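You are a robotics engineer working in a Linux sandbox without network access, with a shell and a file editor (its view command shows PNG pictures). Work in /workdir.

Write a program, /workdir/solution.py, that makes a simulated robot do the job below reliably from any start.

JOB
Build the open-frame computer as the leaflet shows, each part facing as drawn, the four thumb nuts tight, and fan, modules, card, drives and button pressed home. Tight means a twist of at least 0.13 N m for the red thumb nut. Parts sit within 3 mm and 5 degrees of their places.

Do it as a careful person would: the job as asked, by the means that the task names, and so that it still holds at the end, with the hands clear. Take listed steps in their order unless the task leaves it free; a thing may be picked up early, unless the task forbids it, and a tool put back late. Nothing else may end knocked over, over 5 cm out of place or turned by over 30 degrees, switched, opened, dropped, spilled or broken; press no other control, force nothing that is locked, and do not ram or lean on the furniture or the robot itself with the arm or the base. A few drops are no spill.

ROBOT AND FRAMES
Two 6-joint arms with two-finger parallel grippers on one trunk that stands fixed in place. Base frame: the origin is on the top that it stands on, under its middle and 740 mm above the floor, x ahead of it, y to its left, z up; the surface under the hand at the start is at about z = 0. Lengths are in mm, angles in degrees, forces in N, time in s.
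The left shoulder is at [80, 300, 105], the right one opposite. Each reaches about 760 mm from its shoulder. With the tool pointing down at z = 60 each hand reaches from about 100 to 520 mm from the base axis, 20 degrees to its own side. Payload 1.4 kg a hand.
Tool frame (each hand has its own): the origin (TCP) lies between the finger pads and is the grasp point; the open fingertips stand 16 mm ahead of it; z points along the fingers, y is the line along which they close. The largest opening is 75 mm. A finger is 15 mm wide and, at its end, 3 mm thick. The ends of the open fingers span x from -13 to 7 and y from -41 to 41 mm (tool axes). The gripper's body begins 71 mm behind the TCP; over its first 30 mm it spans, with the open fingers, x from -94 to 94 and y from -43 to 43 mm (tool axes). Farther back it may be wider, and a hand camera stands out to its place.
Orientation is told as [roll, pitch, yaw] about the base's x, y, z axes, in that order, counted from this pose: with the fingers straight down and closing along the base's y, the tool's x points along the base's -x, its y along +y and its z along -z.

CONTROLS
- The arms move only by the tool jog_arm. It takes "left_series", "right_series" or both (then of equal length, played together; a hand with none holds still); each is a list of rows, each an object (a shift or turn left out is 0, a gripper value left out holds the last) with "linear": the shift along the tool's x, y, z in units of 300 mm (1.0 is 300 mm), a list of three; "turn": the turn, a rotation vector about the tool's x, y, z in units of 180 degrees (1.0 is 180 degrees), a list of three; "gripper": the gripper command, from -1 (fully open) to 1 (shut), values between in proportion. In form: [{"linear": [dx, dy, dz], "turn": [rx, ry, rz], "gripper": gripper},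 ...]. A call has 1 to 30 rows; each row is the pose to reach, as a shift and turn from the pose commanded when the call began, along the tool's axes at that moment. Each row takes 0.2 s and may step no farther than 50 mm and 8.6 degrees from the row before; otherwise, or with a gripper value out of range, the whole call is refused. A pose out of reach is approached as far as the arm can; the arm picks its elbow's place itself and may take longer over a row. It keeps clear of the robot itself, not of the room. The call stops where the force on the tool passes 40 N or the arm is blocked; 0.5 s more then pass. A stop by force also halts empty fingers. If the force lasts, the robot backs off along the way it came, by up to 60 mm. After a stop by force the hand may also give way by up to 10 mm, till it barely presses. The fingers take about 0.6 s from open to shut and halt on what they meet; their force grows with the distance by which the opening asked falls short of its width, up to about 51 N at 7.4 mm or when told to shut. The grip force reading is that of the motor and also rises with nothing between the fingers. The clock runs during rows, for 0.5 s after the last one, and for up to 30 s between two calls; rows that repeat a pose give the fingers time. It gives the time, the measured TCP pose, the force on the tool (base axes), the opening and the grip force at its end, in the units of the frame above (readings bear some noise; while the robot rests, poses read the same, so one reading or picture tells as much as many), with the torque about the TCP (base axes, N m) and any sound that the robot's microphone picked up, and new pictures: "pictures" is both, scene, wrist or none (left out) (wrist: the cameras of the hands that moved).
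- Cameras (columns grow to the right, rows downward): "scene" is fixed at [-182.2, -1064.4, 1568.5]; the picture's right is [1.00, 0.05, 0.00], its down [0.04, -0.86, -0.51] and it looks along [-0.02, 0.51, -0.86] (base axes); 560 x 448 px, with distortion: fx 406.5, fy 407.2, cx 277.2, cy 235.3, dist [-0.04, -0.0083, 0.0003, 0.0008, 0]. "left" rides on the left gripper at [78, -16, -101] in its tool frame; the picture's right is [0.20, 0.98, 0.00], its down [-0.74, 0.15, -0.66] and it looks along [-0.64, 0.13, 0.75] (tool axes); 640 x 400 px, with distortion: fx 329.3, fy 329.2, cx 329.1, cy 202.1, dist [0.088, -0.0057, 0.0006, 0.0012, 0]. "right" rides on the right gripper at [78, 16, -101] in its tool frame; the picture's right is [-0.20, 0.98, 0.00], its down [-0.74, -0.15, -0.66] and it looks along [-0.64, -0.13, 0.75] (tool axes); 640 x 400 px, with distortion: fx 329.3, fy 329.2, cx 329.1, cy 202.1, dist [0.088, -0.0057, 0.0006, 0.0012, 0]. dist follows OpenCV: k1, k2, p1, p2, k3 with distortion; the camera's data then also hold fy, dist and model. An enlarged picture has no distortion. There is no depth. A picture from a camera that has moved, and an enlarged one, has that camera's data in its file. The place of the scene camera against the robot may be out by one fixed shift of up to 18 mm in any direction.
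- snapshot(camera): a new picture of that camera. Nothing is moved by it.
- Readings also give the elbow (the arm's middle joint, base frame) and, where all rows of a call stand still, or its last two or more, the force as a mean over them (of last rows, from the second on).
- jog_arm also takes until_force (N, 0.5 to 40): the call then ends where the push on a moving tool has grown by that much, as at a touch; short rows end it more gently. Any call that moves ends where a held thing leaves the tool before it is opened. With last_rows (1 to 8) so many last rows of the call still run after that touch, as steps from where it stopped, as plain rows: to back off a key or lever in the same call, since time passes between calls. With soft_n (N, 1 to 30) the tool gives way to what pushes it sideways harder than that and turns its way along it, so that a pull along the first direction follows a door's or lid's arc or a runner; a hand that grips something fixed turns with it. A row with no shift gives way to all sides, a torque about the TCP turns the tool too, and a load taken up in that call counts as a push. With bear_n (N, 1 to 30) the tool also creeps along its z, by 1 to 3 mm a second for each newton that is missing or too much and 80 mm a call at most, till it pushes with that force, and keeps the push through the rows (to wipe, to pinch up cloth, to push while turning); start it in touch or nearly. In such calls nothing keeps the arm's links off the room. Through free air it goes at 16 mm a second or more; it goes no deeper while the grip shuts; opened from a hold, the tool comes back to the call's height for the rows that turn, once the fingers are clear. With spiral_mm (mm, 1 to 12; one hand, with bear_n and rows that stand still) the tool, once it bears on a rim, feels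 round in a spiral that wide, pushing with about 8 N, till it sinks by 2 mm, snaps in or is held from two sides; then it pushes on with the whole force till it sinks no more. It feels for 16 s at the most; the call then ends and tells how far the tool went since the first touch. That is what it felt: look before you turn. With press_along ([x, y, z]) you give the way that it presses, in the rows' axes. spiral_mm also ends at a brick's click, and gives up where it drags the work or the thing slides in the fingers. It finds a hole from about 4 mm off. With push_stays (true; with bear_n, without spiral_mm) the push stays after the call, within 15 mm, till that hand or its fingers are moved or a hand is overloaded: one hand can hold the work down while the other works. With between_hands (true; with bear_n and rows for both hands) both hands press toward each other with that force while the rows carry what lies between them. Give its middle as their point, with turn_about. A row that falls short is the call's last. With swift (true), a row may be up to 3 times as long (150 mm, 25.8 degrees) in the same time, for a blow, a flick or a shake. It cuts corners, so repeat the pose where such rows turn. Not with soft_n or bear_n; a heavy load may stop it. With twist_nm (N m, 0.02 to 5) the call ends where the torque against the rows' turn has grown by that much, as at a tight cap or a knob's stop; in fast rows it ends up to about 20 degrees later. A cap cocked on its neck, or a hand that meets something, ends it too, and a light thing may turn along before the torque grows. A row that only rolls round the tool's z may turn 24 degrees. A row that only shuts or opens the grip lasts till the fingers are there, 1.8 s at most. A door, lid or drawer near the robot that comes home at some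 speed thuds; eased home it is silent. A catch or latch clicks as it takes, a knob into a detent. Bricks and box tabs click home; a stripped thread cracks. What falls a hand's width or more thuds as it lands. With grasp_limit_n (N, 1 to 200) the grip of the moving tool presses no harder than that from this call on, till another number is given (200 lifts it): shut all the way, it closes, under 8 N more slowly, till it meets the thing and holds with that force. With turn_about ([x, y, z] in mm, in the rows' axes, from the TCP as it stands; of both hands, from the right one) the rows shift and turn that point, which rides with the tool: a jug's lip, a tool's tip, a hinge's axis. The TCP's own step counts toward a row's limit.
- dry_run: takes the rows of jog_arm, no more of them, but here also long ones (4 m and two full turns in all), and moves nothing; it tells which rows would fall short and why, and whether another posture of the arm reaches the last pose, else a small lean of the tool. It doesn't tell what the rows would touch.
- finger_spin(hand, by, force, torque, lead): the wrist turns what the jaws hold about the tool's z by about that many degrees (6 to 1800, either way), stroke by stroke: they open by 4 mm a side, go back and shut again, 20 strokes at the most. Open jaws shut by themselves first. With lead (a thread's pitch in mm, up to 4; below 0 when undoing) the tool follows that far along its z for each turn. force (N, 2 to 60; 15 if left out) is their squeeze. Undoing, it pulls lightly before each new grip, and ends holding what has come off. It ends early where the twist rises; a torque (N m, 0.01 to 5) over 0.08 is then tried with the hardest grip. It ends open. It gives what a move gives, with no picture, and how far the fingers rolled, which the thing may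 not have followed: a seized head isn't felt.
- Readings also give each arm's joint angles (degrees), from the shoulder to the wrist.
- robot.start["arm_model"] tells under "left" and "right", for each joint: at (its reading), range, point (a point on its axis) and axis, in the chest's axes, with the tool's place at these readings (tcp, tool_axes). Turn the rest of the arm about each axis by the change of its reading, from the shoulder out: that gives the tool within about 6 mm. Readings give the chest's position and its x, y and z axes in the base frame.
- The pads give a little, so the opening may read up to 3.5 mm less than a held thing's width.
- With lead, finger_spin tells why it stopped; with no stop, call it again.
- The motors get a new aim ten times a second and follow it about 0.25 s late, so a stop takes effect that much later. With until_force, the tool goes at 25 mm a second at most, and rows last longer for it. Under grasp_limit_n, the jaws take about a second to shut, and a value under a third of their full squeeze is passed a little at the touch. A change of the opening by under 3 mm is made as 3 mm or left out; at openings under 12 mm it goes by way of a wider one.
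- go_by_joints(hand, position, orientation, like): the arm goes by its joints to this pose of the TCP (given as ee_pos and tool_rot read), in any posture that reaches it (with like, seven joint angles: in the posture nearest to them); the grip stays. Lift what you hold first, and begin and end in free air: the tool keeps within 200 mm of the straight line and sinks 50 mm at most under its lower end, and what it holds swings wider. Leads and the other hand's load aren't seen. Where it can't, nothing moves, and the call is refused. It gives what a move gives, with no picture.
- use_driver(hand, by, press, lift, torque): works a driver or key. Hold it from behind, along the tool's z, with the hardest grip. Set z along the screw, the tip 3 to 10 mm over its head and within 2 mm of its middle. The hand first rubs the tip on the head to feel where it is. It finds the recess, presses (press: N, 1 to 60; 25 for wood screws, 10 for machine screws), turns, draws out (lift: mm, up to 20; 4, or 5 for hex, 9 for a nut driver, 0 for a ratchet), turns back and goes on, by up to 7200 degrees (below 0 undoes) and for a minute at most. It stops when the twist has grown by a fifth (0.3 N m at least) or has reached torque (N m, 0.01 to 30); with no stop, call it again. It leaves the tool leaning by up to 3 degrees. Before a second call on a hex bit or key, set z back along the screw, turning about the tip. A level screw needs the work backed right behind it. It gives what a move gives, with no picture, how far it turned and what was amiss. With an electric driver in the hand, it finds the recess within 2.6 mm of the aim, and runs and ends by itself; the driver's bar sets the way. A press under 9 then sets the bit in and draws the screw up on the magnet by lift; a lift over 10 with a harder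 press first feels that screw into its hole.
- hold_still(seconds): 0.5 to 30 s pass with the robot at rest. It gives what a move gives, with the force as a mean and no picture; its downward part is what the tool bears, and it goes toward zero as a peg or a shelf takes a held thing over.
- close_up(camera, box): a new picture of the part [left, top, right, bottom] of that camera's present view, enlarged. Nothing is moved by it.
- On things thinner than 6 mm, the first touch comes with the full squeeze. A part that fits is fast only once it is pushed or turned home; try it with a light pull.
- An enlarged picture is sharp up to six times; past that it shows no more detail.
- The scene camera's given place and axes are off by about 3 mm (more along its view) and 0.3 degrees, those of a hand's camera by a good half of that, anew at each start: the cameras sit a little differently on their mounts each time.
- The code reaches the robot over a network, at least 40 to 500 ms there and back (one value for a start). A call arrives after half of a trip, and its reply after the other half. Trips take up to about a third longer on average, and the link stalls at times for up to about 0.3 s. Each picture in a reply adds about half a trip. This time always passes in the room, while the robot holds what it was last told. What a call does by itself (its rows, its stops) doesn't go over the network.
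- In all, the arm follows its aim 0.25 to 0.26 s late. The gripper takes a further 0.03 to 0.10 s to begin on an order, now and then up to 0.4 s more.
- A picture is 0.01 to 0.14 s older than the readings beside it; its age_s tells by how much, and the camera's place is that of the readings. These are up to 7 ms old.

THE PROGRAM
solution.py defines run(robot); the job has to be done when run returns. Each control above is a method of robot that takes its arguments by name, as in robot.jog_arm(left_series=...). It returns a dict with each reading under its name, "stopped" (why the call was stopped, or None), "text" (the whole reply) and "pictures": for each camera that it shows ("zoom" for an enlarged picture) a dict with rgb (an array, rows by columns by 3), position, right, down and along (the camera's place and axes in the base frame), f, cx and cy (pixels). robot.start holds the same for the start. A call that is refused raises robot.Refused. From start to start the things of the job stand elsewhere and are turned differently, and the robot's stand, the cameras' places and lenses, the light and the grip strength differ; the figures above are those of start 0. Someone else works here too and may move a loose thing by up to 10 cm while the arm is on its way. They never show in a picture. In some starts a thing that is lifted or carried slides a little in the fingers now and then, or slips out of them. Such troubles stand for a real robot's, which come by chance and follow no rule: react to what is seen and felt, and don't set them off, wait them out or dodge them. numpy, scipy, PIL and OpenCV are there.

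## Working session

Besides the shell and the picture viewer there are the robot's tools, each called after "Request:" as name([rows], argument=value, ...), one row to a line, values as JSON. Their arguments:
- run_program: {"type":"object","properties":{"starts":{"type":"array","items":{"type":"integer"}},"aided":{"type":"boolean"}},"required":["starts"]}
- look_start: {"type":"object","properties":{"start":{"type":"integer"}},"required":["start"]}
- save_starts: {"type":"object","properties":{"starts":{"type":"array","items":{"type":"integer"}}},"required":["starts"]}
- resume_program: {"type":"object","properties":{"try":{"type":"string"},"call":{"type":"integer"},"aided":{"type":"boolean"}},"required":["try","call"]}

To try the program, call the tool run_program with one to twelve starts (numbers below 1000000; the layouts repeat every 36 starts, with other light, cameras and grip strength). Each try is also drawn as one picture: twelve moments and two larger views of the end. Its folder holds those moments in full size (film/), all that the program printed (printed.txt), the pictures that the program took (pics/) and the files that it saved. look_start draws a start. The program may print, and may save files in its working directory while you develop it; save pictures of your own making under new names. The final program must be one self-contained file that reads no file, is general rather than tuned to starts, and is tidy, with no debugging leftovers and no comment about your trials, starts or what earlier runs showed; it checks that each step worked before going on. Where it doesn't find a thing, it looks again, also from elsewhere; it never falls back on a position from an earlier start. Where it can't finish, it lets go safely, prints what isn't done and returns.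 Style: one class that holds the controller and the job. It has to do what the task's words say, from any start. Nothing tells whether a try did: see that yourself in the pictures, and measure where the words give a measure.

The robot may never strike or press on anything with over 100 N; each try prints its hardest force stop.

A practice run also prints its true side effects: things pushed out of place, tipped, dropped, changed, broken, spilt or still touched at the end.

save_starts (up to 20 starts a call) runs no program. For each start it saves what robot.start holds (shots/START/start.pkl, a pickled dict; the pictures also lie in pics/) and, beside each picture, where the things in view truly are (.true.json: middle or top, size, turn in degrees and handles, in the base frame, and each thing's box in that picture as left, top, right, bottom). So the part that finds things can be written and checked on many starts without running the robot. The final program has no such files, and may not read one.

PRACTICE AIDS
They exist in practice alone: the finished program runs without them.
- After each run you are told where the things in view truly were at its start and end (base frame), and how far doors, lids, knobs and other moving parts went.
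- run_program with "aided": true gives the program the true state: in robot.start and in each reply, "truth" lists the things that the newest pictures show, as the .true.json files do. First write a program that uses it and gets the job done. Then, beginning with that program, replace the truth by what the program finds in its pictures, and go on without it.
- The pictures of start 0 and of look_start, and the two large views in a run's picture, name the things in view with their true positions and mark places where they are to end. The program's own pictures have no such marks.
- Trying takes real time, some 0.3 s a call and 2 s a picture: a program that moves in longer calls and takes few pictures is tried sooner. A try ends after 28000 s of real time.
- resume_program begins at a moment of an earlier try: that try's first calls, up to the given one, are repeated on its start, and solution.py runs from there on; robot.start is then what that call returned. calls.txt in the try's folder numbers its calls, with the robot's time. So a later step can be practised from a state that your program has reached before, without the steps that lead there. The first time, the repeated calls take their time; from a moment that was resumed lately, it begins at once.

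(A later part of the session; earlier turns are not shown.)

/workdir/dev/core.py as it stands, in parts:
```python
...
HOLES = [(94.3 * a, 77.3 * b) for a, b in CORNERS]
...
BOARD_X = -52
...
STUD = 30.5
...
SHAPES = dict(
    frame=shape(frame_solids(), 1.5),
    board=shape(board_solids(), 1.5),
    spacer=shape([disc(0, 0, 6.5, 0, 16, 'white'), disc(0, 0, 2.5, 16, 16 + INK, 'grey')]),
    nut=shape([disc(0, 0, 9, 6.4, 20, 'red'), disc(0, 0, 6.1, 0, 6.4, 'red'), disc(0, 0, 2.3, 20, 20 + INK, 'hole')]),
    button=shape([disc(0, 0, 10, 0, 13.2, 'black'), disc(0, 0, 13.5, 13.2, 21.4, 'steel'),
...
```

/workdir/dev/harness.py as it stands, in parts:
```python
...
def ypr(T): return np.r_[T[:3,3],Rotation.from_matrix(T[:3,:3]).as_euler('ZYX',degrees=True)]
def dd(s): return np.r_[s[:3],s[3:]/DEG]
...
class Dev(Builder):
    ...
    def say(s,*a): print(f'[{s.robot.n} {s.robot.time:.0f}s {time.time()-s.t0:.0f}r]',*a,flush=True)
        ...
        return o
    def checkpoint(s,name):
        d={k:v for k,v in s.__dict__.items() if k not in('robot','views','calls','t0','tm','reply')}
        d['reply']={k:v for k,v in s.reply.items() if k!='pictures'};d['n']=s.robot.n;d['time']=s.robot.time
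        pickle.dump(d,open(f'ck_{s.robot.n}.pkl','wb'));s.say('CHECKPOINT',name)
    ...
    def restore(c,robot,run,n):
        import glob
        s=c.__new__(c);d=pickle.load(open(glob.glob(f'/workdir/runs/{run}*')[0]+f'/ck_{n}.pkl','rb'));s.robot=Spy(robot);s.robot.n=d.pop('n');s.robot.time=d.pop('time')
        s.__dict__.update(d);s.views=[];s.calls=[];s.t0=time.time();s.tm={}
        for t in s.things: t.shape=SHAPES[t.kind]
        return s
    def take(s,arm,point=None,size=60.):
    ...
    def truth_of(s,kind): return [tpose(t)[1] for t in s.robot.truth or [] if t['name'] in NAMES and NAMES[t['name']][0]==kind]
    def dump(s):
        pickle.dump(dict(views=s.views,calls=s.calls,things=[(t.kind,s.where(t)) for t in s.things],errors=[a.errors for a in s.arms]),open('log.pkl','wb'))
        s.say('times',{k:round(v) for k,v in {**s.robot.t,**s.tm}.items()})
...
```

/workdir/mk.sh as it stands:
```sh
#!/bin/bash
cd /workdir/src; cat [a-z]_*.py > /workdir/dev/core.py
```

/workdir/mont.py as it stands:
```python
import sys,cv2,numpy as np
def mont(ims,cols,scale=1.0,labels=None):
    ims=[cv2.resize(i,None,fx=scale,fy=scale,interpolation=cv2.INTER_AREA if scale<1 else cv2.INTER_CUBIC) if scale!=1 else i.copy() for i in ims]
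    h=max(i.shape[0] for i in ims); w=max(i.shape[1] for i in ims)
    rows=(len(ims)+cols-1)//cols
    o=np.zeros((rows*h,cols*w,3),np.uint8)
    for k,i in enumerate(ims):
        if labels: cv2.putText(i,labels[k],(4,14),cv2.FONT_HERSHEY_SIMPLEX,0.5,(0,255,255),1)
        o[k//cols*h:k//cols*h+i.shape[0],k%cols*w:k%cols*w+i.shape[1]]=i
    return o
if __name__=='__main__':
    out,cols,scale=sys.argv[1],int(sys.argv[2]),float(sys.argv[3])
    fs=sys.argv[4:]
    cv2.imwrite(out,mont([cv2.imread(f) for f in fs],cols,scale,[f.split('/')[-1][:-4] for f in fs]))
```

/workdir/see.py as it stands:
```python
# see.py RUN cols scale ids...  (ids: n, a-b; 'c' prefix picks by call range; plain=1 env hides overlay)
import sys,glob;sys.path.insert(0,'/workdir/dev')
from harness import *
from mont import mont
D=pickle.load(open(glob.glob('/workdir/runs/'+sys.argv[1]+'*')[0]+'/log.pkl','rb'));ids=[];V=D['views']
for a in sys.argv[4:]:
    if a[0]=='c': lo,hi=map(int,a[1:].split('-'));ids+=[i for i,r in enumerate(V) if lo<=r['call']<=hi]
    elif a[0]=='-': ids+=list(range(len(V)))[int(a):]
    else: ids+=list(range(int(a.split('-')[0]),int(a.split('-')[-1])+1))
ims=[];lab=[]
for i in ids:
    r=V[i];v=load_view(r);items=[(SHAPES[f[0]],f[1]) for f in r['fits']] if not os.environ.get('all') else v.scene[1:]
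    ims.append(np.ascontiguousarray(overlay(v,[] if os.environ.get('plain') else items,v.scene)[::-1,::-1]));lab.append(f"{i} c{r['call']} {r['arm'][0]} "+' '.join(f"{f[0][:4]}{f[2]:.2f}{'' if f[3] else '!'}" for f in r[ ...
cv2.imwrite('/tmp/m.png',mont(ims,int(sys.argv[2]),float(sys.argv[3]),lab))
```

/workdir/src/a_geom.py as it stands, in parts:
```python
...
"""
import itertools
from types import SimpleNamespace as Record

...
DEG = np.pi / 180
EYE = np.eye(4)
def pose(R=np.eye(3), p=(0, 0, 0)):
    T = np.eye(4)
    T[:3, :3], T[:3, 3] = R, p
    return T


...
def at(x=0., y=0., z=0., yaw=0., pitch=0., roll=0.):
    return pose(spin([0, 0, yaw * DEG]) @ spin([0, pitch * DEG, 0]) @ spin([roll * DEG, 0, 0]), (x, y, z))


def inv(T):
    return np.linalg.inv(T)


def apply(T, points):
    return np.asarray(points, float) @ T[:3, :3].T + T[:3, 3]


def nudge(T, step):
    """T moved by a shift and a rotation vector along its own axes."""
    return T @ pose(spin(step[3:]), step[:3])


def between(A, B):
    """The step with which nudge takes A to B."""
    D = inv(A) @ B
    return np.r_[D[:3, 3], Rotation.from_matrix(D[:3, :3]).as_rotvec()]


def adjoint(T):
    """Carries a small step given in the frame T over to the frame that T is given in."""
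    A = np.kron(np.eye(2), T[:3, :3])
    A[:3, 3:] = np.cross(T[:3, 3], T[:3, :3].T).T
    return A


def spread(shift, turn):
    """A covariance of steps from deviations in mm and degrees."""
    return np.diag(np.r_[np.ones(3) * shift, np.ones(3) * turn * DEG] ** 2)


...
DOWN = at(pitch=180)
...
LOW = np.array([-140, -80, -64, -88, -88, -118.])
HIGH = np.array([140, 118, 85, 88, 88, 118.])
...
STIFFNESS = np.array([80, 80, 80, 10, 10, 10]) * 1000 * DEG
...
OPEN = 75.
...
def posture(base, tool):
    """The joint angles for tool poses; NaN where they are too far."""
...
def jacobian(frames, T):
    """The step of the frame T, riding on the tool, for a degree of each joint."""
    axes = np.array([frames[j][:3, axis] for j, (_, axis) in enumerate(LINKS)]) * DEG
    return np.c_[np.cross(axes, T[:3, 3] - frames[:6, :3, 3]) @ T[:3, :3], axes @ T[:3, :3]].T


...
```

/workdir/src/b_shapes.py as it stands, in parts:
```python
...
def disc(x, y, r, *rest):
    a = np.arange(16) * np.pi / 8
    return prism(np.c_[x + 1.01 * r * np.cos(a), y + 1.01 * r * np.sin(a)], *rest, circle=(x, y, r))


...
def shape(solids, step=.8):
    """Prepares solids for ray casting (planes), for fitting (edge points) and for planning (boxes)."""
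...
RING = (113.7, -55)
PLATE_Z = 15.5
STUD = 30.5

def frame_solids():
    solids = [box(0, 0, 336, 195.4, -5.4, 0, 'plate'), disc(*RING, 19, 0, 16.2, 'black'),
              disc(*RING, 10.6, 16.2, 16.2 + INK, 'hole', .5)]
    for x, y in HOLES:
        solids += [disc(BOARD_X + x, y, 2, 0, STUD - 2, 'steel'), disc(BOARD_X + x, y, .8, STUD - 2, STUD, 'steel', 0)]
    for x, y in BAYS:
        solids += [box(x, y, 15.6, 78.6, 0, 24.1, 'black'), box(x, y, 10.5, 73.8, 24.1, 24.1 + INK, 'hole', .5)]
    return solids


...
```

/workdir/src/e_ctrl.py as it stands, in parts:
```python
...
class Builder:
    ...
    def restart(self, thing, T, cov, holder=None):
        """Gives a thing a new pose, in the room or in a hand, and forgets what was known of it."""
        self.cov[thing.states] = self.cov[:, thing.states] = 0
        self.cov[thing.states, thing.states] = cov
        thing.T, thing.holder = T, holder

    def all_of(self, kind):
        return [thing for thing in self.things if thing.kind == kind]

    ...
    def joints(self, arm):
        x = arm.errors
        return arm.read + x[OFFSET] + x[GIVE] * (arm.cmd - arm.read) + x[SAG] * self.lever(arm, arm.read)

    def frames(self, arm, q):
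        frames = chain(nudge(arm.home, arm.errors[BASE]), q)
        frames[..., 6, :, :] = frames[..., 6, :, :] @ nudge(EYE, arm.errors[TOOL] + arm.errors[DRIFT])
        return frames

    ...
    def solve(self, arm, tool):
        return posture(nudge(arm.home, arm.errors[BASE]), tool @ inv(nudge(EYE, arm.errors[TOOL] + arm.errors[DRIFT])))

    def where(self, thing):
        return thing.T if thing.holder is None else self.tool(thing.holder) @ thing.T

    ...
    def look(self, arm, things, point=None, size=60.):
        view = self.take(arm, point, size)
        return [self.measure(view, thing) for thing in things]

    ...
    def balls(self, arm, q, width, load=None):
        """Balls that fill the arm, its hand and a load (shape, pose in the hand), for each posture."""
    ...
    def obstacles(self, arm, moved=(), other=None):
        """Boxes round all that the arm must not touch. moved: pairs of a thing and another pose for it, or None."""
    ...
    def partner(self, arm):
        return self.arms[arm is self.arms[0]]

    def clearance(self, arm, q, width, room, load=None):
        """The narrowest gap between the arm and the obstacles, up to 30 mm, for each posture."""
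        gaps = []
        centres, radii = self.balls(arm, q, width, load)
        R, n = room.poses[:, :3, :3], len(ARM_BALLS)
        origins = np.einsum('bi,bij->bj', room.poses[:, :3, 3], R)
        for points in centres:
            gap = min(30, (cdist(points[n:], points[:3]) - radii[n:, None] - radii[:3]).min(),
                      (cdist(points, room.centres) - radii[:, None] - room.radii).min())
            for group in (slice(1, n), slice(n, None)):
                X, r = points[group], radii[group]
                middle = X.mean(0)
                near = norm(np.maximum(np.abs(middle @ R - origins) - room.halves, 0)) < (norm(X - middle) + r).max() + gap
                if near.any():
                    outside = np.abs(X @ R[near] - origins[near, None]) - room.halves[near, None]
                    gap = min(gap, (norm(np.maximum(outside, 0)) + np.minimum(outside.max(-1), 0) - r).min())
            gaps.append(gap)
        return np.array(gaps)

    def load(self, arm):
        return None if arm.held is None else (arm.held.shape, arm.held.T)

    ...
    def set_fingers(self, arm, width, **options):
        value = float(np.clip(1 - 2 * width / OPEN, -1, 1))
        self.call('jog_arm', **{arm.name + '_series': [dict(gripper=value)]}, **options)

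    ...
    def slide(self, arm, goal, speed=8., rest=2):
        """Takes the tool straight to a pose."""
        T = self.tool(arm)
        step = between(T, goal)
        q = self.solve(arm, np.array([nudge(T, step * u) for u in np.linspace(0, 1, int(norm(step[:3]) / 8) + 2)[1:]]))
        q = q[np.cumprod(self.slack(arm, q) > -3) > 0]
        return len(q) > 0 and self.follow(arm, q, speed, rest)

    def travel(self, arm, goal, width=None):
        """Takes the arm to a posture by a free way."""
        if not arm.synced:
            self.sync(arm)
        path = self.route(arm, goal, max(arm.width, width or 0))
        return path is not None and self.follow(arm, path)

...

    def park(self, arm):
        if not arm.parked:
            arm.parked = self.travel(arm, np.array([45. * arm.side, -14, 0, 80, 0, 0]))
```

View /workdir/runs/012_start21/film.png

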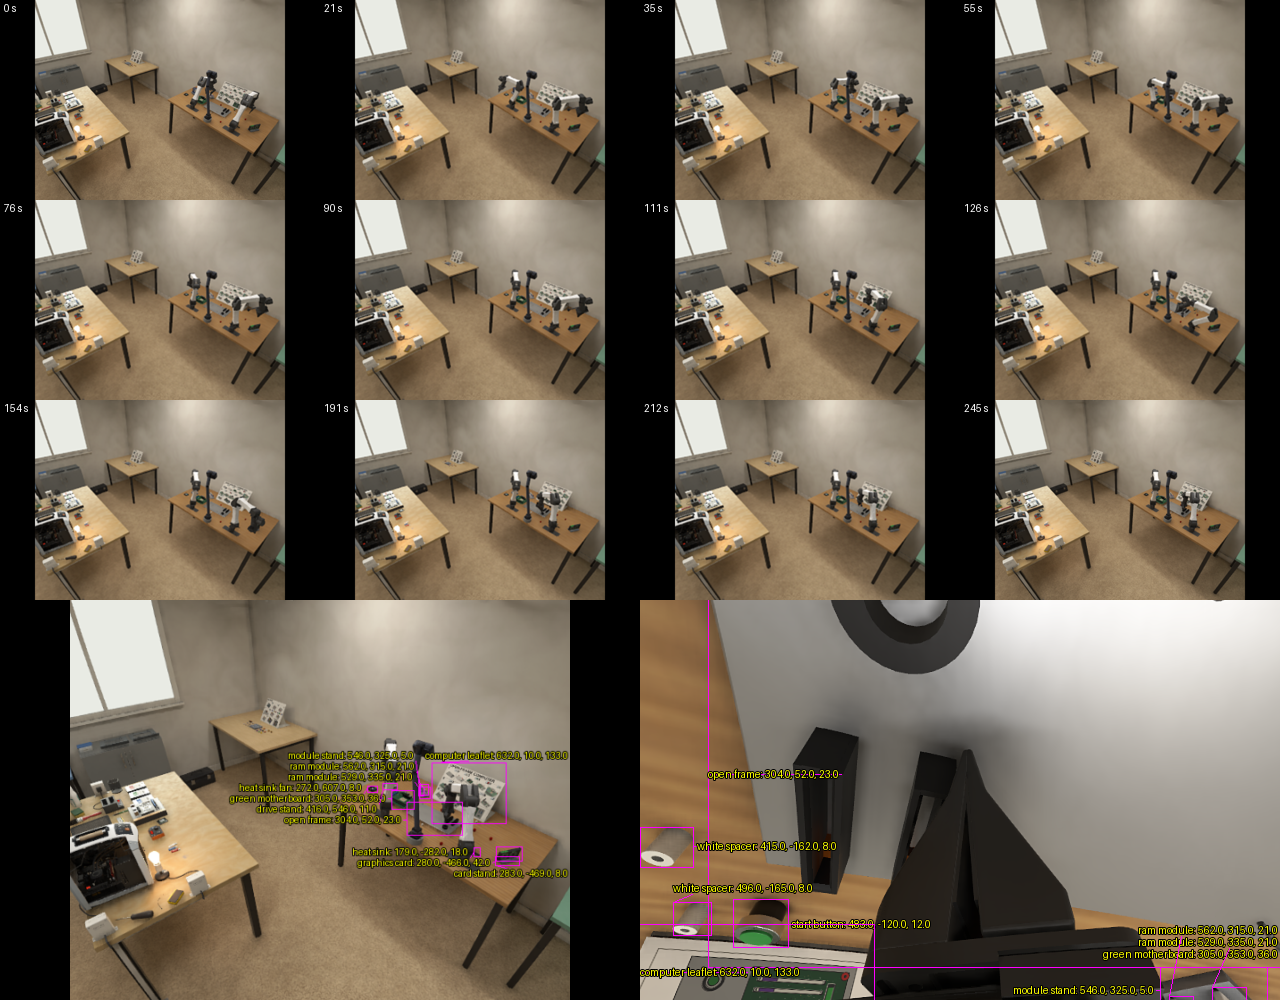

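```bash
cd /workdir
cat > src/d_parts.py <<'E'
# ---------------------------------------------------------------- how each part is handled

PAD = 9.
BACK = 40.
ANY_YAW = range(0, 360, 15)


def grips(width, yaws, spots, leans, extra=0.):
    """Tool poses in a part's frame that put the pads on these spots, closing across the part's y turned by each yaw."""
    return [(at(x, y, z + .05 * abs(lean), yaw, lean) @ DOWN @ at(z=-PAD), width, extra + cost + (lean / 25) ** 2)
            for yaw in yaws for x, y, z, cost in spots for lean in leans]


def part(all_grips, turns, play, rise, mouth, push, stands):
    """turns: the yaws that look alike; play: room beside each finger; rise: the lift that frees it; mouth: how far it
    goes into its place; push: the force that seats it; stands: whether it can be put down on the table."""
    tools, widths, costs = map(np.array, zip(*all_grips))
    return Record(grips=tools, widths=widths, costs=costs, turns=np.array([at(yaw=yaw) for yaw in turns]),
                  round=len(turns) > 4, play=play, rise=rise, mouth=mouth, push=push, stands=stands)


LEANS = range(-60, 61, 10)
PARTS = dict(
    spacer=part(grips(13, ANY_YAW, [(0, 0, 11, 0)], LEANS), ANY_YAW, 8, 12, STUD, 3, True),
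    nut=part(grips(18, ANY_YAW, [(0, 0, 14.5, 0)], LEANS), ANY_YAW, 8, 12, 10.4, 3, True),
    button=part(grips(27, ANY_YAW, [(0, 0, 21.5, 0)], LEANS), ANY_YAW, 8, 12, 13.2, 25, True),
    chip=part(grips(38, range(0, 360, 90), [(0, 0, 6.2, 0)], range(-30, 31, 5)), [0], 6, 10, 2.7, 2, False),
    sink=part(grips(56, (0, 180), [(0, 0, 22, 0)], LEANS) + grips(55, (90, 270), [(0, 0, 23, 0)], LEANS, .5),
              (0, 180), 8, 12, 16.4, 4, True),
    fan=part(grips(56, range(0, 360, 90), [(0, 0, 10, 0)], LEANS), range(0, 360, 90), 8, 12, 6.6, 20, True),
    module=part(grips(6.6, (0, 180), [(x, 0, 26, abs(x) / 20) for x in range(-54, 55, 18)], LEANS), [0], 7, 14, 6, 28, False),
    card=part(grips(16.3, (90, 270), [(0, y, 58, abs(y) / 20) for y in range(-54, 55, 18)], LEANS), [0], 9, 18, 9, 28, False),
    drive=part(grips(6.8, (90, 270), [(0, y, z, abs(y) / 20 + (88 - z) / 40) for y, z in
                                      ((0, 88), (-12, 88), (12, 88), (-24, 88), (24, 88), (-24, 66), (24, 66))], LEANS),
               [0], 7, 26, 24, 25, False),
    board=part(grips(43, (0, 180), [(14, 63.8, 12, 0)], range(-30, 31, 10)), [0], 6, 20, STUD - 16, 4, False),
)


def cheapest(costs, extra):
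    """The index and the whole cost of the best entry, working out the dear extra cost only where it matters."""
    costs, known = costs.copy(), set()
    while True:
        k = np.unravel_index(costs.argmin(), costs.shape)
        if k in known or costs[k] == np.inf:
            return k, costs[k]
        costs[k] += extra(*k)
        known.add(k)


E
python - <<'E'
p='/workdir/src/a_geom.py';s=open(p).read()
s=s.replace("import itertools\n","import functools\nimport itertools\n")
open(p,'w').write(s)
E
cat > src/g_hand.py <<'E'

    # ------------------------------------------------------------ choosing grips

    def reach_cost(self, arm, tools, lift):
        """How hard it is to reach tool poses, back off from them and lift from them."""
        stops = np.stack([tools, tools @ at(z=-BACK), at(z=lift) @ tools])
        slack = self.slack(arm, self.solve(arm, stops)).min(0)
        return np.where(slack > 2.5, 3 * np.exp(-np.maximum(slack, 0) / 7), np.inf)

    def crowding(self, arm, tool, lift, width, room):
        """What it costs to work this close to other things."""
        stops = np.array([tool, tool @ at(z=-BACK / 2), tool @ at(z=-BACK)])
        gap = self.clearance(arm, self.solve(arm, stops), width, room, wary=True).min()
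        return 3 * np.exp(-gap / 2) if gap > 0 else np.inf

    def station(self, arm, thing, T, lift, turns=EYE[None], held=None):
        """The costs of each grip (rows) on a thing at T, turned in each way (columns), and their check for room."""
        part = PARTS[thing.kind]
        tools = T @ turns @ (part.grips if held is None else inv(held)[None])[:, None]
        widths = self.opening(thing, part.widths if held is None else [arm.grip])
        room = self.obstacles(arm, [(thing, T)], (self.parking(self.partner(arm)), 0))
        check = functools.cache(lambda k, turn: self.crowding(arm, at(z=2) @ tools[k, turn], lift, widths[k], room))
        return self.reach_cost(arm, tools, lift), check

    def opening(self, thing, width):
        return np.minimum(np.array(width) + 2 * PARTS[thing.kind].play, OPEN)

    def carriage(self, arm, thing, source, goal):
        """The cost and the number of the best grip with which one arm takes a thing from one pose to another."""
        part = PARTS[thing.kind]
        taking, take_check = self.station(arm, thing, source, part.rise + 5)
        putting, put_check = self.station(arm, thing, goal, part.mouth + 18, part.turns)
        extra = functools.cache(lambda k: take_check(k, 0) + cheapest(putting[k] - putting[k].min(), lambda t: put_check(k, t))[1]
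                                if take_check(k, 0) < np.inf else np.inf)
        (k,), cost = cheapest(part.costs + taking[:, 0] + putting.min(1), extra)
        return cost, k

    def best_carriage(self, thing, source, goal):
        return min(((*self.carriage(arm, thing, source, goal), arm) for arm in self.arms), key=lambda way: way[0])

    # ------------------------------------------------------------ taking and putting

    def watch(self, arm, things, point, size):
        """Looks at things, enlarged round a point. Returns whether the first one was made out."""
        found = self.look(arm, things, point, size)[0]
        return found is not None and found.good

    def pick(self, arm, thing, k):
        part = PARTS[thing.kind]
        grip, width, size = part.grips[k], self.opening(thing, part.widths[k]), 2 * thing.shape.radius + 30

        def tool(back):
            W = self.where(thing)
            return W @ grip @ at(z=-back)

        def middle():
            return apply(self.where(thing), thing.shape.middle)

        self.park(self.partner(arm))
        self.need(self.travel(arm, self.solve(arm, tool(BACK)), width), 'no way to it')
        self.set_fingers(arm, width)
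        self.look(arm, self.by_size())
        self.need(self.watch(arm, [thing], middle(), size + 15), 'not where it was seen')
        self.slide(arm, tool(20))
        self.settle(arm, EYE, tool(20), [2, 2, 4, 2, 2, 2])
        self.slide(arm, tool(0), 5)
        self.watch(arm, [thing], middle(), size)
        self.settle(arm, EYE, tool(0), [.7, .7, .7, 1.2, 1.5, 1.2])
        self.set_fingers(arm, 0)
        self.need(abs(arm.width - part.widths[k] + 1.5) < 3.5, 'the fingers missed it')
        arm.held, arm.grip = thing, part.widths[k]
        pads = at(z=PAD)
        slip = between(pads, inv(self.tool(arm)) @ tool(0) @ pads) * [1, 0, 1, 0, 1, 0]
        T = nudge(pads, slip) @ inv(grip @ pads)
        A = adjoint(inv(T) @ pads)
        self.restart(thing, T, A @ spread([1, .4, 1], [1, 2.5, 1]) @ A.T, arm)
        self.slide(arm, at(z=part.rise + 5) @ self.tool(arm), 6)
        self.need(self.watch(arm, [thing], middle(), size), 'it is not in the hand')

    def need(self, condition, trouble):
        if not condition:
            raise RuntimeError(trouble)

    def by_size(self):
        return sorted((thing for thing in self.things if thing.kind != 'leaflet'), key=lambda thing: -thing.shape.radius)

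    def press(self, arm, point, forces):
        """Adds downward pushes at a point of the room, one after the other, to the present command."""
        J = jacobian(self.frames(arm, self.joints(arm)), pose(p=point))
        return self.drive(arm, [np.clip(arm.cmd - force * J[2] / DEG / STIFFNESS, LOW, HIGH) for force in forces])

    def release(self, arm):
        """Opens the fingers and backs off."""
        thing = arm.held
        W = self.where(thing)
        self.set_fingers(arm, self.opening(thing, arm.grip))
        arm.held = None
        self.restart(thing, W, spread(1, 1.5))
        self.slide(arm, self.tool(arm) @ at(z=-BACK), 8)

    def insert(self, arm, host, seat):
        thing = arm.held
        part = PARTS[thing.kind]
        costs, check = self.station(arm, thing, self.where(host) @ seat, part.mouth + 18, part.turns, thing.T)
        (_, turn), cost = cheapest(costs, check)
        self.need(cost < np.inf, 'its place is out of reach with this grip')
        seat, size = seat @ part.turns[turn], 2 * thing.shape.radius + 30
        allowed = [.4, .4, 1.5, 1, 1, 1e3 if part.round else .4 / thing.shape.radius / DEG]

        def goal(height):
            return self.where(host) @ seat @ at(z=height)

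        def lower(height, speed):
            self.slide(arm, goal(height) @ inv(thing.T), speed)

        self.need(self.travel(arm, self.solve(arm, goal(part.mouth + 18) @ inv(thing.T))), 'no way to its place')
        self.look(arm, self.by_size())
        self.watch(arm, [host, thing], goal(part.mouth + 5)[:3, 3], size + 30)
        lower(part.mouth + 4, 5)
        self.note('hover', arm, goal(part.mouth + 4))
        self.watch(arm, [host, thing], goal(part.mouth)[:3, 3], size)
        self.note('seen', arm, goal(part.mouth + 4))
        self.settle(arm, thing.T, goal(part.mouth + 2.5), allowed)
        self.note('settled', arm, goal(part.mouth + 2.5))
        self.watch(arm, [host, thing], goal(part.mouth)[:3, 3], size)
        self.note('seen', arm, goal(part.mouth + 2.5))
        lower(0, 4)
        self.note('down', arm, goal(0))
        start = arm.cmd
        self.press(arm, goal(0)[:3, 3], np.r_[np.linspace(0, part.push, 6), part.push, part.push])
        self.note('pressed', arm, goal(0))
        self.drive(arm, [start] * 3)
        self.watch(arm, [host, thing], goal(part.mouth / 2)[:3, 3], size)
        self.note('seen', arm, goal(0))
        self.release(arm)
        self.watch(arm, [host, thing], goal(part.mouth / 2)[:3, 3], size + 20)
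        self.note('released', arm, goal(0), thing)
        thing.placed = True

    def note(self, *a):
        pass
E
python - <<'E'
p='/workdir/src/e_ctrl.py';s=open(p).read()
s=s.replace('''    def clearance(self, arm, q, width, room, load=None):
        """The narrowest gap between the arm and the obstacles, up to 30 mm, for each posture."""
        gaps = []
        centres, radii = self.balls(arm, q, width, load)
''','''    def clearance(self, arm, q, width, room, load=None, wary=False):
        """The narrowest gap between the arm and the obstacles, up to 30 mm, for each posture. If wary, the thick
        parts of the arm count as thicker still."""
        gaps = []
        centres, radii = self.balls(arm, q, width, load)
        radii = radii + wary * np.clip(.5 * radii - .7, 0, 8)
''')
s=s.replace('''    def park(self, arm):
        if not arm.parked:
            arm.parked = self.travel(arm, np.array([45. * arm.side, -14, 0, 80, 0, 0]))
''','''    def parking(self, arm):
        return np.array([45. * arm.side, -14, 0, 80, 0, 0])

    def park(self, arm):
        if not arm.parked:
            arm.parked = self.travel(arm, self.parking(arm))
''')
open(p,'w').write(s)
p='/workdir/dev/harness.py';s=open(p).read()
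s=s.replace("    def checkpoint(s,name):","""    def note(s,what,arm,goal,thing=None):
        t=thing or arm.held;s.say(' ',what,t.kind,dd(between(goal,s.where(t))),'F',s.reply[arm.name+'_force'],'w',arm.width,f'v{len(s.views)-1}')
    def settle(s,arm,T,goal,allowed,*a,**k):
        n=s.robot.n;e0=dd(between(goal,s.tool(arm)@T));r=super().settle(arm,T,goal,allowed,*a,**k)
        if s.verbose and s.robot.n>n: s.say('   settle',r,s.robot.n-n,e0,'->',dd(between(goal,s.tool(arm)@T)))
        return r
    def checkpoint(s,name):""")
s=s.replace("        for t in s.things: t.shape=SHAPES[t.kind]","        for t in s.things: t.shape=SHAPES[t.kind]\n        s.__dict__.pop('verbose',0)")
open(p,'w').write(s)
E
./mk.sh
cat > solution.py <<'E'
import sys; sys.path.insert(0,'/workdir/dev')
from harness import *
def run(robot):
    b=Dev.restore(robot,'011_start21',80);b.cheat=True;b.verbose=1
    try:
        fr=b.all_of('frame')[0]
        for x,y in HOLES[1::2]:
            seat=at(BOARD_X+x,y)
            t0=time.time();ways=[(*b.best_carriage(t,t.T,fr.T@seat),t) for t in b.all_of('spacer') if not t.placed]
            c,k,arm,t=min(ways,key=lambda w:w[0]);b.say('plan',[(round(w[0],2),w[1],w[2].name) for w in ways],time.time()-t0)
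            b.pick(arm,t,k);b.say('picked',ypr(inv(t.T@PARTS[t.kind].grips[k])),arm.width)
            b.insert(arm,fr,seat)
        b.checkpoint('spacers')
    finally: b.dump()
E
```

```text
(no output)
```

Request:
resume_program(try="011_start21", call=80, aided=true)

```text
start 21: the program ran to its end; ended at 255 s after 65 calls; force stops 0; side effects: none; picture: runs/013_start21/film.png
truly, at the start (base frame, mm): open frame middle [304.0, 52.0, 23.0], turned -88.0 degrees; green motherboard middle [305.0, 353.0, 36.0], turned -89.0 degrees; white spacer middle [496.0, -165.0, 8.0], turned 57.0 degrees; white spacer middle [415.0, -162.0, 8.0], turned 138.0 degrees; red thumb nut middle [393.0, -204.0, 10.0], turned -73.0 degrees; red thumb nut middle [389.0, -319.0, 10.0], turned -37.0 degrees; heat sink fan middle [272.0, 607.0, 8.0], turned 88.0 degrees; ram module middle [529.0, 335.0, 21.0], turned -121.0 degrees; ram module middle [562.0, 315.0, 21.0], turned -121.0 degrees; graphics card middle [280.0, -466.0, 42.0], turned -117.0 degrees; solid-state drive middle [409.0, 527.0, 54.0], turned -111.0 degrees; solid-state drive middle [423.0, 565.0, 54.0], turned -111.0 degrees; start button middle [483.0, -120.0, 12.0], turned 91.0 degrees; module stand middle [546.0, 325.0, 5.0], turned -121.0 degrees; card stand middle [283.0, -469.0, 8.0], turned -117.0 degrees; drive stand middle [416.0, 546.0, 11.0], turned -111.0 degrees
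truly, at the end (base frame, mm): open frame middle [304.0, 52.0, 23.0], turned -88.0 degrees; green motherboard middle [305.0, 353.0, 36.0], turned -89.0 degrees; white spacer middle [496.0, -165.0, 8.0], turned 57.0 degrees; white spacer middle [382.0, 12.0, 24.0], turned -11.0 degrees; white spacer middle [228.0, 7.0, 24.0], turned -177.0 degrees; white spacer middle [105.0, 31.0, 8.0], turned 169.0 degrees; heat sink middle [179.0, -282.0, 18.0], turned 96.0 degrees; red thumb nut middle [435.0, 70.0, 10.0], turned -36.0 degrees; red thumb nut middle [393.0, -204.0, 10.0], turned -73.0 degrees; heat sink fan middle [272.0, 607.0, 8.0], turned 88.0 degrees; ram module middle [529.0, 335.0, 21.0], turned -121.0 degrees; ram module middle [562.0, 315.0, 21.0], turned -121.0 degrees; graphics card middle [280.0, -466.0, 42.0], turned -117.0 degrees; start button middle [483.0, -120.0, 12.0], turned 91.0 degrees; motherboard rest middle [305.0, 353.0, 10.0], turned -89.0 degrees; drive stand middle [416.0, 546.0, 11.0], turned -111.0 degrees
oat64(0.84), np.int64(304), 'left'), (np.float64(1.21), np.int64(110), 'left')] 3.6350700855255127
[95 186s 10r]    settle True 8 [-0.32  0.86  1.02 -0.28  0.25  0.11] -> [ 0.2   0.15  0.04  0.06 -0.23  0.13]
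[98 189s 11r] picked [ 0.37  0.03  0.06 -0.04 -0.62  0.25] 11.2
[102 195s 15r]   hover spacer [-0.67  0.48 -2.37  0.24  0.32 -0.23] F [1.1, -1.2, 2.0] w 11.2 v5
[103 195s 15r]   seen spacer [-0.61  0.01 -2.66  0.14  0.27 -0.22] F [1.1, -1.2, 2.0] w 11.2 v6
[105 198s 16r]    settle True 2 [-0.61  0.01 -1.16  0.14  0.27 -0.22] -> [ 0.06  0.39 -1.29  0.13  0.08  2.03]
[105 198s 16r]   settled spacer [ 0.06  0.39 -1.29  0.13  0.08  2.03] F [3.8, -3.7, 1.4] w 11.2 v6
[106 198s 17r]   seen spacer [ 0.06 -0.12 -1.21  0.09  0.04  2.  ] F [3.8, -3.7, 1.4] w 11.2 v7
[107 200s 18r]   down spacer [ 0.31  0.38  2.55 -0.01 -0.05 -0.04] F [0.5, -1.9, 1.3] w 11.2 v7
[108 203s 19r]   pressed spacer [-0.1   0.58  0.73 -0.04 -0.01 -0.15] F [-0.4, -1.0, 7.8] w 11.2 v7
[110 204s 20r]   seen spacer [-0.13  0.43  0.63 -0.14  0.14 -0.26] F [-0.1, -1.3, 3.6] w 11.2 v8
[113 207s 22r]   released spacer [-0.22  0.41  0.9  -0.08 -0.02 -0.26] F [0.6, 0.8, -2.0] w 29.2 v9
[113 207s 24r] plan [(np.float64(0.78), np.int64(18), 'right'), (np.float64(0.58), np.int64(226), 'right'), (np.float64(0.64), np.int64(240), 'right')] 2.094268798828125
[124 228s 31r] picked [ 0.46 -0.04 -0.45 -0.   -0.03  0.04] 11.3
    v14 board score 0.37 n 23 sur 1 step [ 0.04  0.   -0.39  0.04  0.02 -0.02] BAD
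[128 235s 38r]   hover spacer [ 0.99  0.55 -0.48  0.01 -0.14 -0.45] F [0.9, 4.2, 0.9] w 11.3 v15
[129 235s 38r]   seen spacer [ 0.66 -0.11 -0.34 -0.08 -0.17 -0.45] F [0.9, 4.2, 0.9] w 11.3 v16
[137 244s 42r]    settle True 8 [ 0.66 -0.11  1.16 -0.08 -0.17 -0.45] -> [ 0.09 -0.34  0.45 -0.75  0.11 -3.3 ]
[137 244s 42r]   settled spacer [ 0.09 -0.34  0.45 -0.75  0.11 -3.3 ] F [0.3, -1.1, 0.1] w 11.2 v16
[138 244s 42r]   seen spacer [-0.36 -0.93 -0.27 -0.79  0.1  -3.37] F [0.3, -1.1, 0.1] w 11.2 v17
[139 247s 44r]   down spacer [ 1.77 -0.82  1.16 -0.01 -0.25 -0.48] F [0.1, 0.3, 1.1] w 11.2 v17
[140 250s 44r]   pressed spacer [ 2.16 -0.73  0.56  0.04 -0.25 -0.25] F [2.1, 0.9, 9.5] w 11.2 v17
[142 251s 46r]   seen spacer [ 0.59 -0.46  0.71 -0.13 -0.34 -0.19] F [0.3, 1.7, 6.3] w 11.2 v18
[145 255s 48r]   released spacer [ 0.44 -0.21  0.44 -0.05 -0.14 -0.19] F [-0.2, 0.2, -2.5] w 29.2 v19
[145 255s 48r] CHECKPOINT spacers
[145 255s 48r] times {'jog_arm': 28, 'snapshot': 2, 'close_up': 8, 'route': 0, 'fit': 2}
```

```bash
cd /workdir; cat $(ls -d runs/* | tail -1)/printed.txt | cut -c1-200
```

```text
[80 162s 4r] plan [(np.float64(1.02), np.int64(303), 'right'), (np.float64(0.85), np.int64(226), 'right'), (np.float64(0.84), np.int64(304), 'left'), (np.float64(1.21), np.int64(110), 'left')] 3.63507
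[95 186s 10r]    settle True 8 [-0.32  0.86  1.02 -0.28  0.25  0.11] -> [ 0.2   0.15  0.04  0.06 -0.23  0.13]
[98 189s 11r] picked [ 0.37  0.03  0.06 -0.04 -0.62  0.25] 11.2
[102 195s 15r]   hover spacer [-0.67  0.48 -2.37  0.24  0.32 -0.23] F [1.1, -1.2, 2.0] w 11.2 v5
[103 195s 15r]   seen spacer [-0.61  0.01 -2.66  0.14  0.27 -0.22] F [1.1, -1.2, 2.0] w 11.2 v6
[105 198s 16r]    settle True 2 [-0.61  0.01 -1.16  0.14  0.27 -0.22] -> [ 0.06  0.39 -1.29  0.13  0.08  2.03]
[105 198s 16r]   settled spacer [ 0.06  0.39 -1.29  0.13  0.08  2.03] F [3.8, -3.7, 1.4] w 11.2 v6
[106 198s 17r]   seen spacer [ 0.06 -0.12 -1.21  0.09  0.04  2.  ] F [3.8, -3.7, 1.4] w 11.2 v7
[107 200s 18r]   down spacer [ 0.31  0.38  2.55 -0.01 -0.05 -0.04] F [0.5, -1.9, 1.3] w 11.2 v7
[108 203s 19r]   pressed spacer [-0.1   0.58  0.73 -0.04 -0.01 -0.15] F [-0.4, -1.0, 7.8] w 11.2 v7
[110 204s 20r]   seen spacer [-0.13  0.43  0.63 -0.14  0.14 -0.26] F [-0.1, -1.3, 3.6] w 11.2 v8
[113 207s 22r]   released spacer [-0.22  0.41  0.9  -0.08 -0.02 -0.26] F [0.6, 0.8, -2.0] w 29.2 v9
[113 207s 24r] plan [(np.float64(0.78), np.int64(18), 'right'), (np.float64(0.58), np.int64(226), 'right'), (np.float64(0.64), np.int64(240), 'right')] 2.094268798828125
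[124 228s 31r] picked [ 0.46 -0.04 -0.45 -0.   -0.03  0.04] 11.3
    v14 board score 0.37 n 23 sur 1 step [ 0.04  0.   -0.39  0.04  0.02 -0.02] BAD
[128 235s 38r]   hover spacer [ 0.99  0.55 -0.48  0.01 -0.14 -0.45] F [0.9, 4.2, 0.9] w 11.3 v15
[129 235s 38r]   seen spacer [ 0.66 -0.11 -0.34 -0.08 -0.17 -0.45] F [0.9, 4.2, 0.9] w 11.3 v16
[137 244s 42r]    settle True 8 [ 0.66 -0.11  1.16 -0.08 -0.17 -0.45] -> [ 0.09 -0.34  0.45 -0.75  0.11 -3.3 ]
[137 244s 42r]   settled spacer [ 0.09 -0.34  0.45 -0.75  0.11 -3.3 ] F [0.3, -1.1, 0.1] w 11.2 v16
[138 244s 42r]   seen spacer [-0.36 -0.93 -0.27 -0.79  0.1  -3.37] F [0.3, -1.1, 0.1] w 11.2 v17
[139 247s 44r]   down spacer [ 1.77 -0.82  1.16 -0.01 -0.25 -0.48] F [0.1, 0.3, 1.1] w 11.2 v17
[140 250s 44r]   pressed spacer [ 2.16 -0.73  0.56  0.04 -0.25 -0.25] F [2.1, 0.9, 9.5] w 11.2 v17
[142 251s 46r]   seen spacer [ 0.59 -0.46  0.71 -0.13 -0.34 -0.19] F [0.3, 1.7, 6.3] w 11.2 v18
[145 255s 48r]   released spacer [ 0.44 -0.21  0.44 -0.05 -0.14 -0.19] F [-0.2, 0.2, -2.5] w 29.2 v19
[145 255s 48r] CHECKPOINT spacers
[145 255s 48r] times {'jog_arm': 28, 'snapshot': 2, 'close_up': 8, 'route': 0, 'fit': 2}
```

```bash
cd /workdir; python see.py 013 3 .72 1 2 3 5 6 9 16 17 19
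```

```text
(no output)
```

View /tmp/m.png

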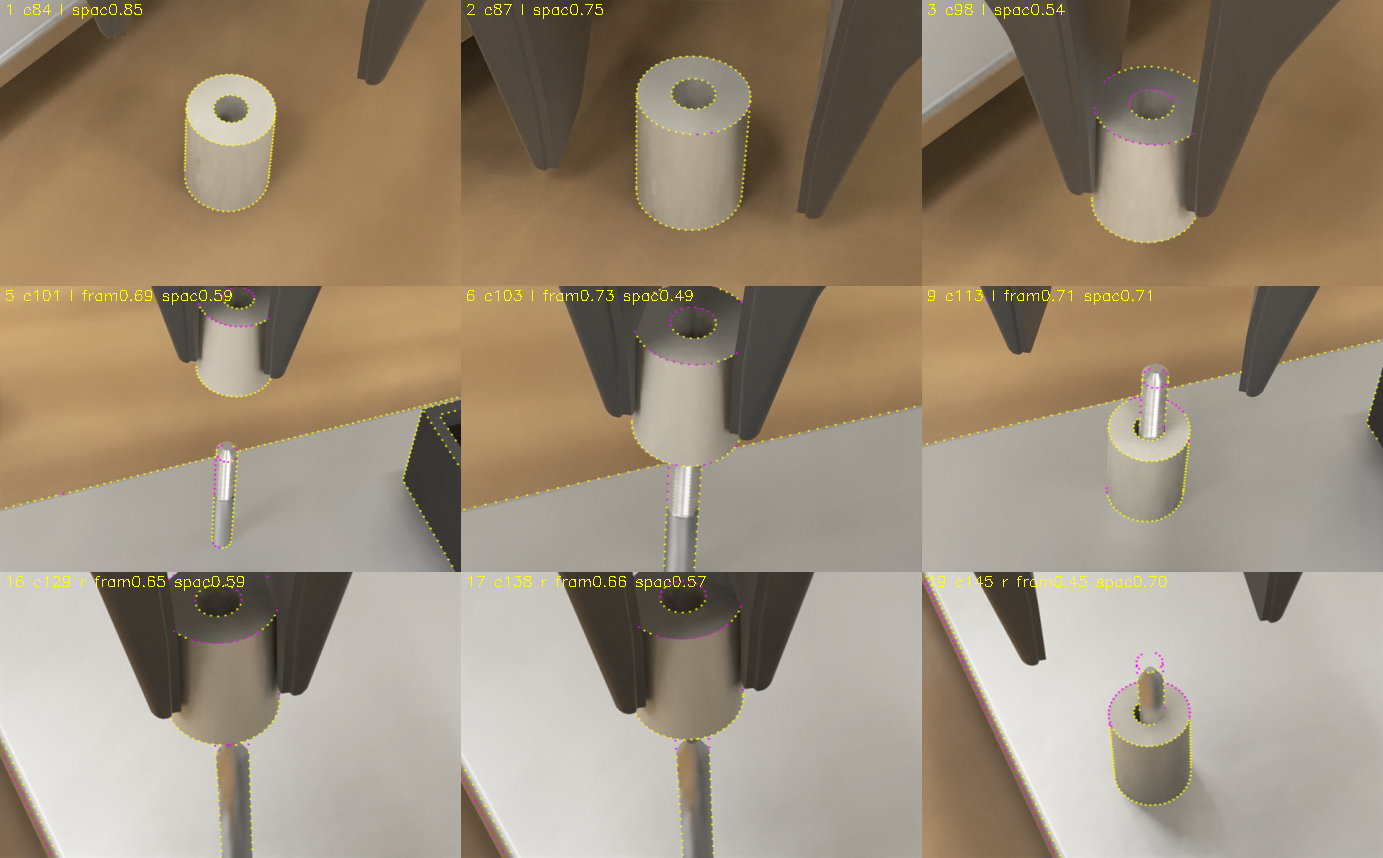

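```bash
cd /workdir; cat > jl.py <<'E'
import sys,glob;sys.path.insert(0,'/workdir/dev')
from harness import *
D=pickle.load(open(glob.glob('/workdir/runs/'+sys.argv[1]+'*')[0]+'/log.pkl','rb'));lo,hi=int(sys.argv[2]),int(sys.argv[3]);last=[None,None]
for c in D['calls']:
    for i,a in enumerate(c['arms']):
        if a['moved'] and last[i] is not None and lo<=c['n']<=hi: print(c['n'],'dcmd',a['cmd']-last[i]['cmd'],'dread',a['read']-last[i]['read'],'lag',a['cmd']-a['read'])
        last[i]=a
E
python jl.py 013 85 96; python jl.py 013 127 139
```

```text
85 dcmd [ 0.13  1.97  2.53 -4.64  2.05  0.  ] dread [-0.08  2.02  2.3  -4.62  1.14 -0.07] lag [-0.4   0.61  0.93 -0.62  0.83 -0.49]
86 dcmd [ 0.    2.42  2.37 -4.71  0.    1.5 ] dread [-0.05  2.33  2.34 -4.65  0.24  0.35] lag [-0.35  0.7   0.96 -0.68  0.58  0.66]
88 dcmd [ 0.   -2.21  0.    1.43 -1.75  0.  ] dread [ 0.05 -0.25  0.28  0.04 -0.41  0.05] lag [-0.4  -1.27  0.68  0.71 -0.75  0.61]
89 dcmd [ 0.   -0.37  0.   -1.4  -0.3   0.  ] dread [-0.03 -0.17  0.   -0.05 -0.18 -0.03] lag [-0.37 -1.47  0.68 -0.64 -0.87  0.64]
90 dcmd [ 0.   -0.22  0.   -0.17  0.   -1.41] dread [-0.01  0.05 -0.05 -0.01 -0.08 -0.11] lag [-0.37 -1.74  0.73 -0.8  -0.79 -0.67]
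91 dcmd [ 0.   -0.23  0.   -0.12  0.    0.  ] dread [ 0.03 -0.64  0.14 -0.31 -0.03  0.04] lag [-0.4  -1.33  0.59 -0.61 -0.76 -0.71]
92 dcmd [ 0.    2.54  0.    0.    0.   -0.1 ] dread [ 0.    0.33 -0.07 -0.07 -0.1  -0.1 ] lag [-0.4   0.88  0.67 -0.54 -0.66 -0.72]
93 dcmd [0.   0.17 0.   1.28 0.   1.54] dread [-0.05  0.19  0.07  0.03 -0.07  0.25] lag [-0.36  0.86  0.59  0.7  -0.59  0.58]
94 dcmd [ 0.    0.    0.    0.12  1.7  -1.31] dread [-0.13  0.22  0.03 -0.    0.62 -0.23] lag [-0.23  0.64  0.56  0.82  0.5  -0.5 ]
95 dcmd [ 0.   -2.26  0.    0.12  0.36 -0.16] dread [ 0.14 -0.46  0.01  0.14 -0.08  0.04] lag [-0.37 -1.16  0.55  0.8   0.94 -0.7 ]
96 dcmd [0. 0. 0. 0. 0. 0.] dread [-0.03 -0.03  0.01  0.44  0.27 -0.03] lag [-0.34 -1.13  0.53  0.36  0.67 -0.66]
128 dcmd [-1.26  0.    2.98 -3.43 -2.02  0.03] dread [-0.71 -0.08  3.3  -3.51 -0.45  0.  ] lag [-0.46 -1.47  0.54 -0.52 -0.86 -1.06]
130 dcmd [ 0.    2.6   0.    0.    0.   -0.83] dread [-0.07  0.17  0.57 -0.37 -0.16 -0.96] lag [-0.39  0.96 -0.03 -0.15 -0.7  -0.92]
131 dcmd [ 0.   -2.51  0.   -0.81  0.    2.68] dread [-0.03 -0.4   0.09 -0.81 -0.06  0.8 ] lag [-0.36 -1.15 -0.11 -0.15 -0.65  0.95]
132 dcmd [0.   0.   0.   0.96 0.   1.26] dread [ 0.01 -0.08 -0.   -0.01 -0.05  1.48] lag [-0.38 -1.07 -0.11  0.83 -0.6   0.74]
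133 dcmd [ 0.    0.    0.    0.38  0.   -1.54] dread [-0.03 -0.03  0.03  0.    0.05 -0.22] lag [-0.35 -1.04 -0.15  1.21 -0.66 -0.58]
134 dcmd [0.   0.   0.   0.37 0.   0.  ] dread [-0.05  0.03 -0.06  0.84 -0.03 -0.08] lag [-0.3  -1.08 -0.08  0.75 -0.63 -0.5 ]
135 dcmd [ 0.    0.    0.   -1.64  0.    1.81] dread [ 0.   -0.05  0.07 -0.13 -0.05  0.3 ] lag [-0.3  -1.02 -0.16 -0.76 -0.58  1.01]
136 dcmd [ 0.    0.    0.   -0.52  0.    0.79] dread [-0.05  0.04 -0.04 -0.6   0.02  0.76] lag [-0.26 -1.06 -0.12 -0.68 -0.6   1.05]
137 dcmd [0.   2.17 0.   0.   0.   0.55] dread [ 0.    0.05  0.11 -0.06 -0.    0.77] lag [-0.26  1.06 -0.23 -0.62 -0.59  0.83]
139 dcmd [ 1.16  2.17  5.72 -6.02  2.06 -4.8 ] dread [ 0.65  2.28  4.43 -5.78  0.69 -2.71] lag [ 0.25  0.95  1.05 -0.85  0.78 -1.26]
```

```bash
cd /workdir; python - <<'E'
p='src/b_shapes.py';s=open(p).read()
s=s.replace("PLATE_Z = 15.5\nSTUD = 30.5","PLATE_Z = 16.\nSTUD = 30.")
s=s.replace("""    for x, y in HOLES:
        solids += [disc(BOARD_X + x, y, 2, 0, STUD - 2, 'steel'), disc(BOARD_X + x, y, .8, STUD - 2, STUD, 'steel', 0)]""",
"""    for (x, y), top in zip(HOLES, (STUD, STUD, STUD - 4, STUD - 4)):
        solids += [disc(BOARD_X + x, y, 2, 0, top - 2, 'steel'), disc(BOARD_X + x, y, .8, top - 2, top, 'steel', 0)]""")
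open(p,'w').write(s)
p='src/g_hand.py';s=open(p).read()
s=s.replace("allowed = [.4, .4, 1.5, 1, 1, 1e3 if part.round else .4 / thing.shape.radius / DEG]","allowed = [.6, .6, 1.5, 1, 1, 1e3 if part.round else .6 / thing.shape.radius / DEG]")
s=s.replace("[.7, .7, .7, 1.2, 1.5, 1.2]","[1, 1, 1, 1.5, 2, 1.5]")
open(p,'w').write(s)
E
./mk.sh
cat >> dev/harness.py <<'E'
def put(b,kind,host,seat):
    t0=time.time();ways=[(*b.best_carriage(t,t.T,b.where(host)@seat),t) for t in b.all_of(kind) if not t.placed]
    c,k,arm,t=min(ways,key=lambda w:w[0]);b.say('PLAN',kind,[(round(float(w[0]),2),int(w[1]),w[2].name) for w in ways],round(time.time()-t0,1),ypr(PARTS[kind].grips[k]@DOWN))
    b.need(c<np.inf,'no plan');b.pick(arm,t,k);b.say('picked',ypr(inv(t.T@PARTS[t.kind].grips[k])),arm.width)
    b.insert(arm,host,seat);b.say('truth',[ypr(inv(b.where(host))@T) for T in b.truth_of(kind)]);return t
E
cat > solution.py <<'E'
import sys; sys.path.insert(0,'/workdir/dev')
from harness import *
def run(robot):
    b=Dev.restore(robot,'013_start21',145);b.cheat=True;b.verbose=1
    try:
        fr=b.all_of('frame')[0]
        for x,y in HOLES[0::2]: put(b,'spacer',fr,at(BOARD_X+x,y))
        b.checkpoint('spacers')
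        put(b,'board',fr,at(BOARD_X,0,17.6))
        b.checkpoint('board')
    finally: b.dump()
E
cat > last.sh <<'E'
#!/bin/bash
cat $(ls -d /workdir/runs/* | tail -1)/printed.txt | cut -c1-${1:-190}
E
chmod +x last.sh
```

```text
(no output)
```

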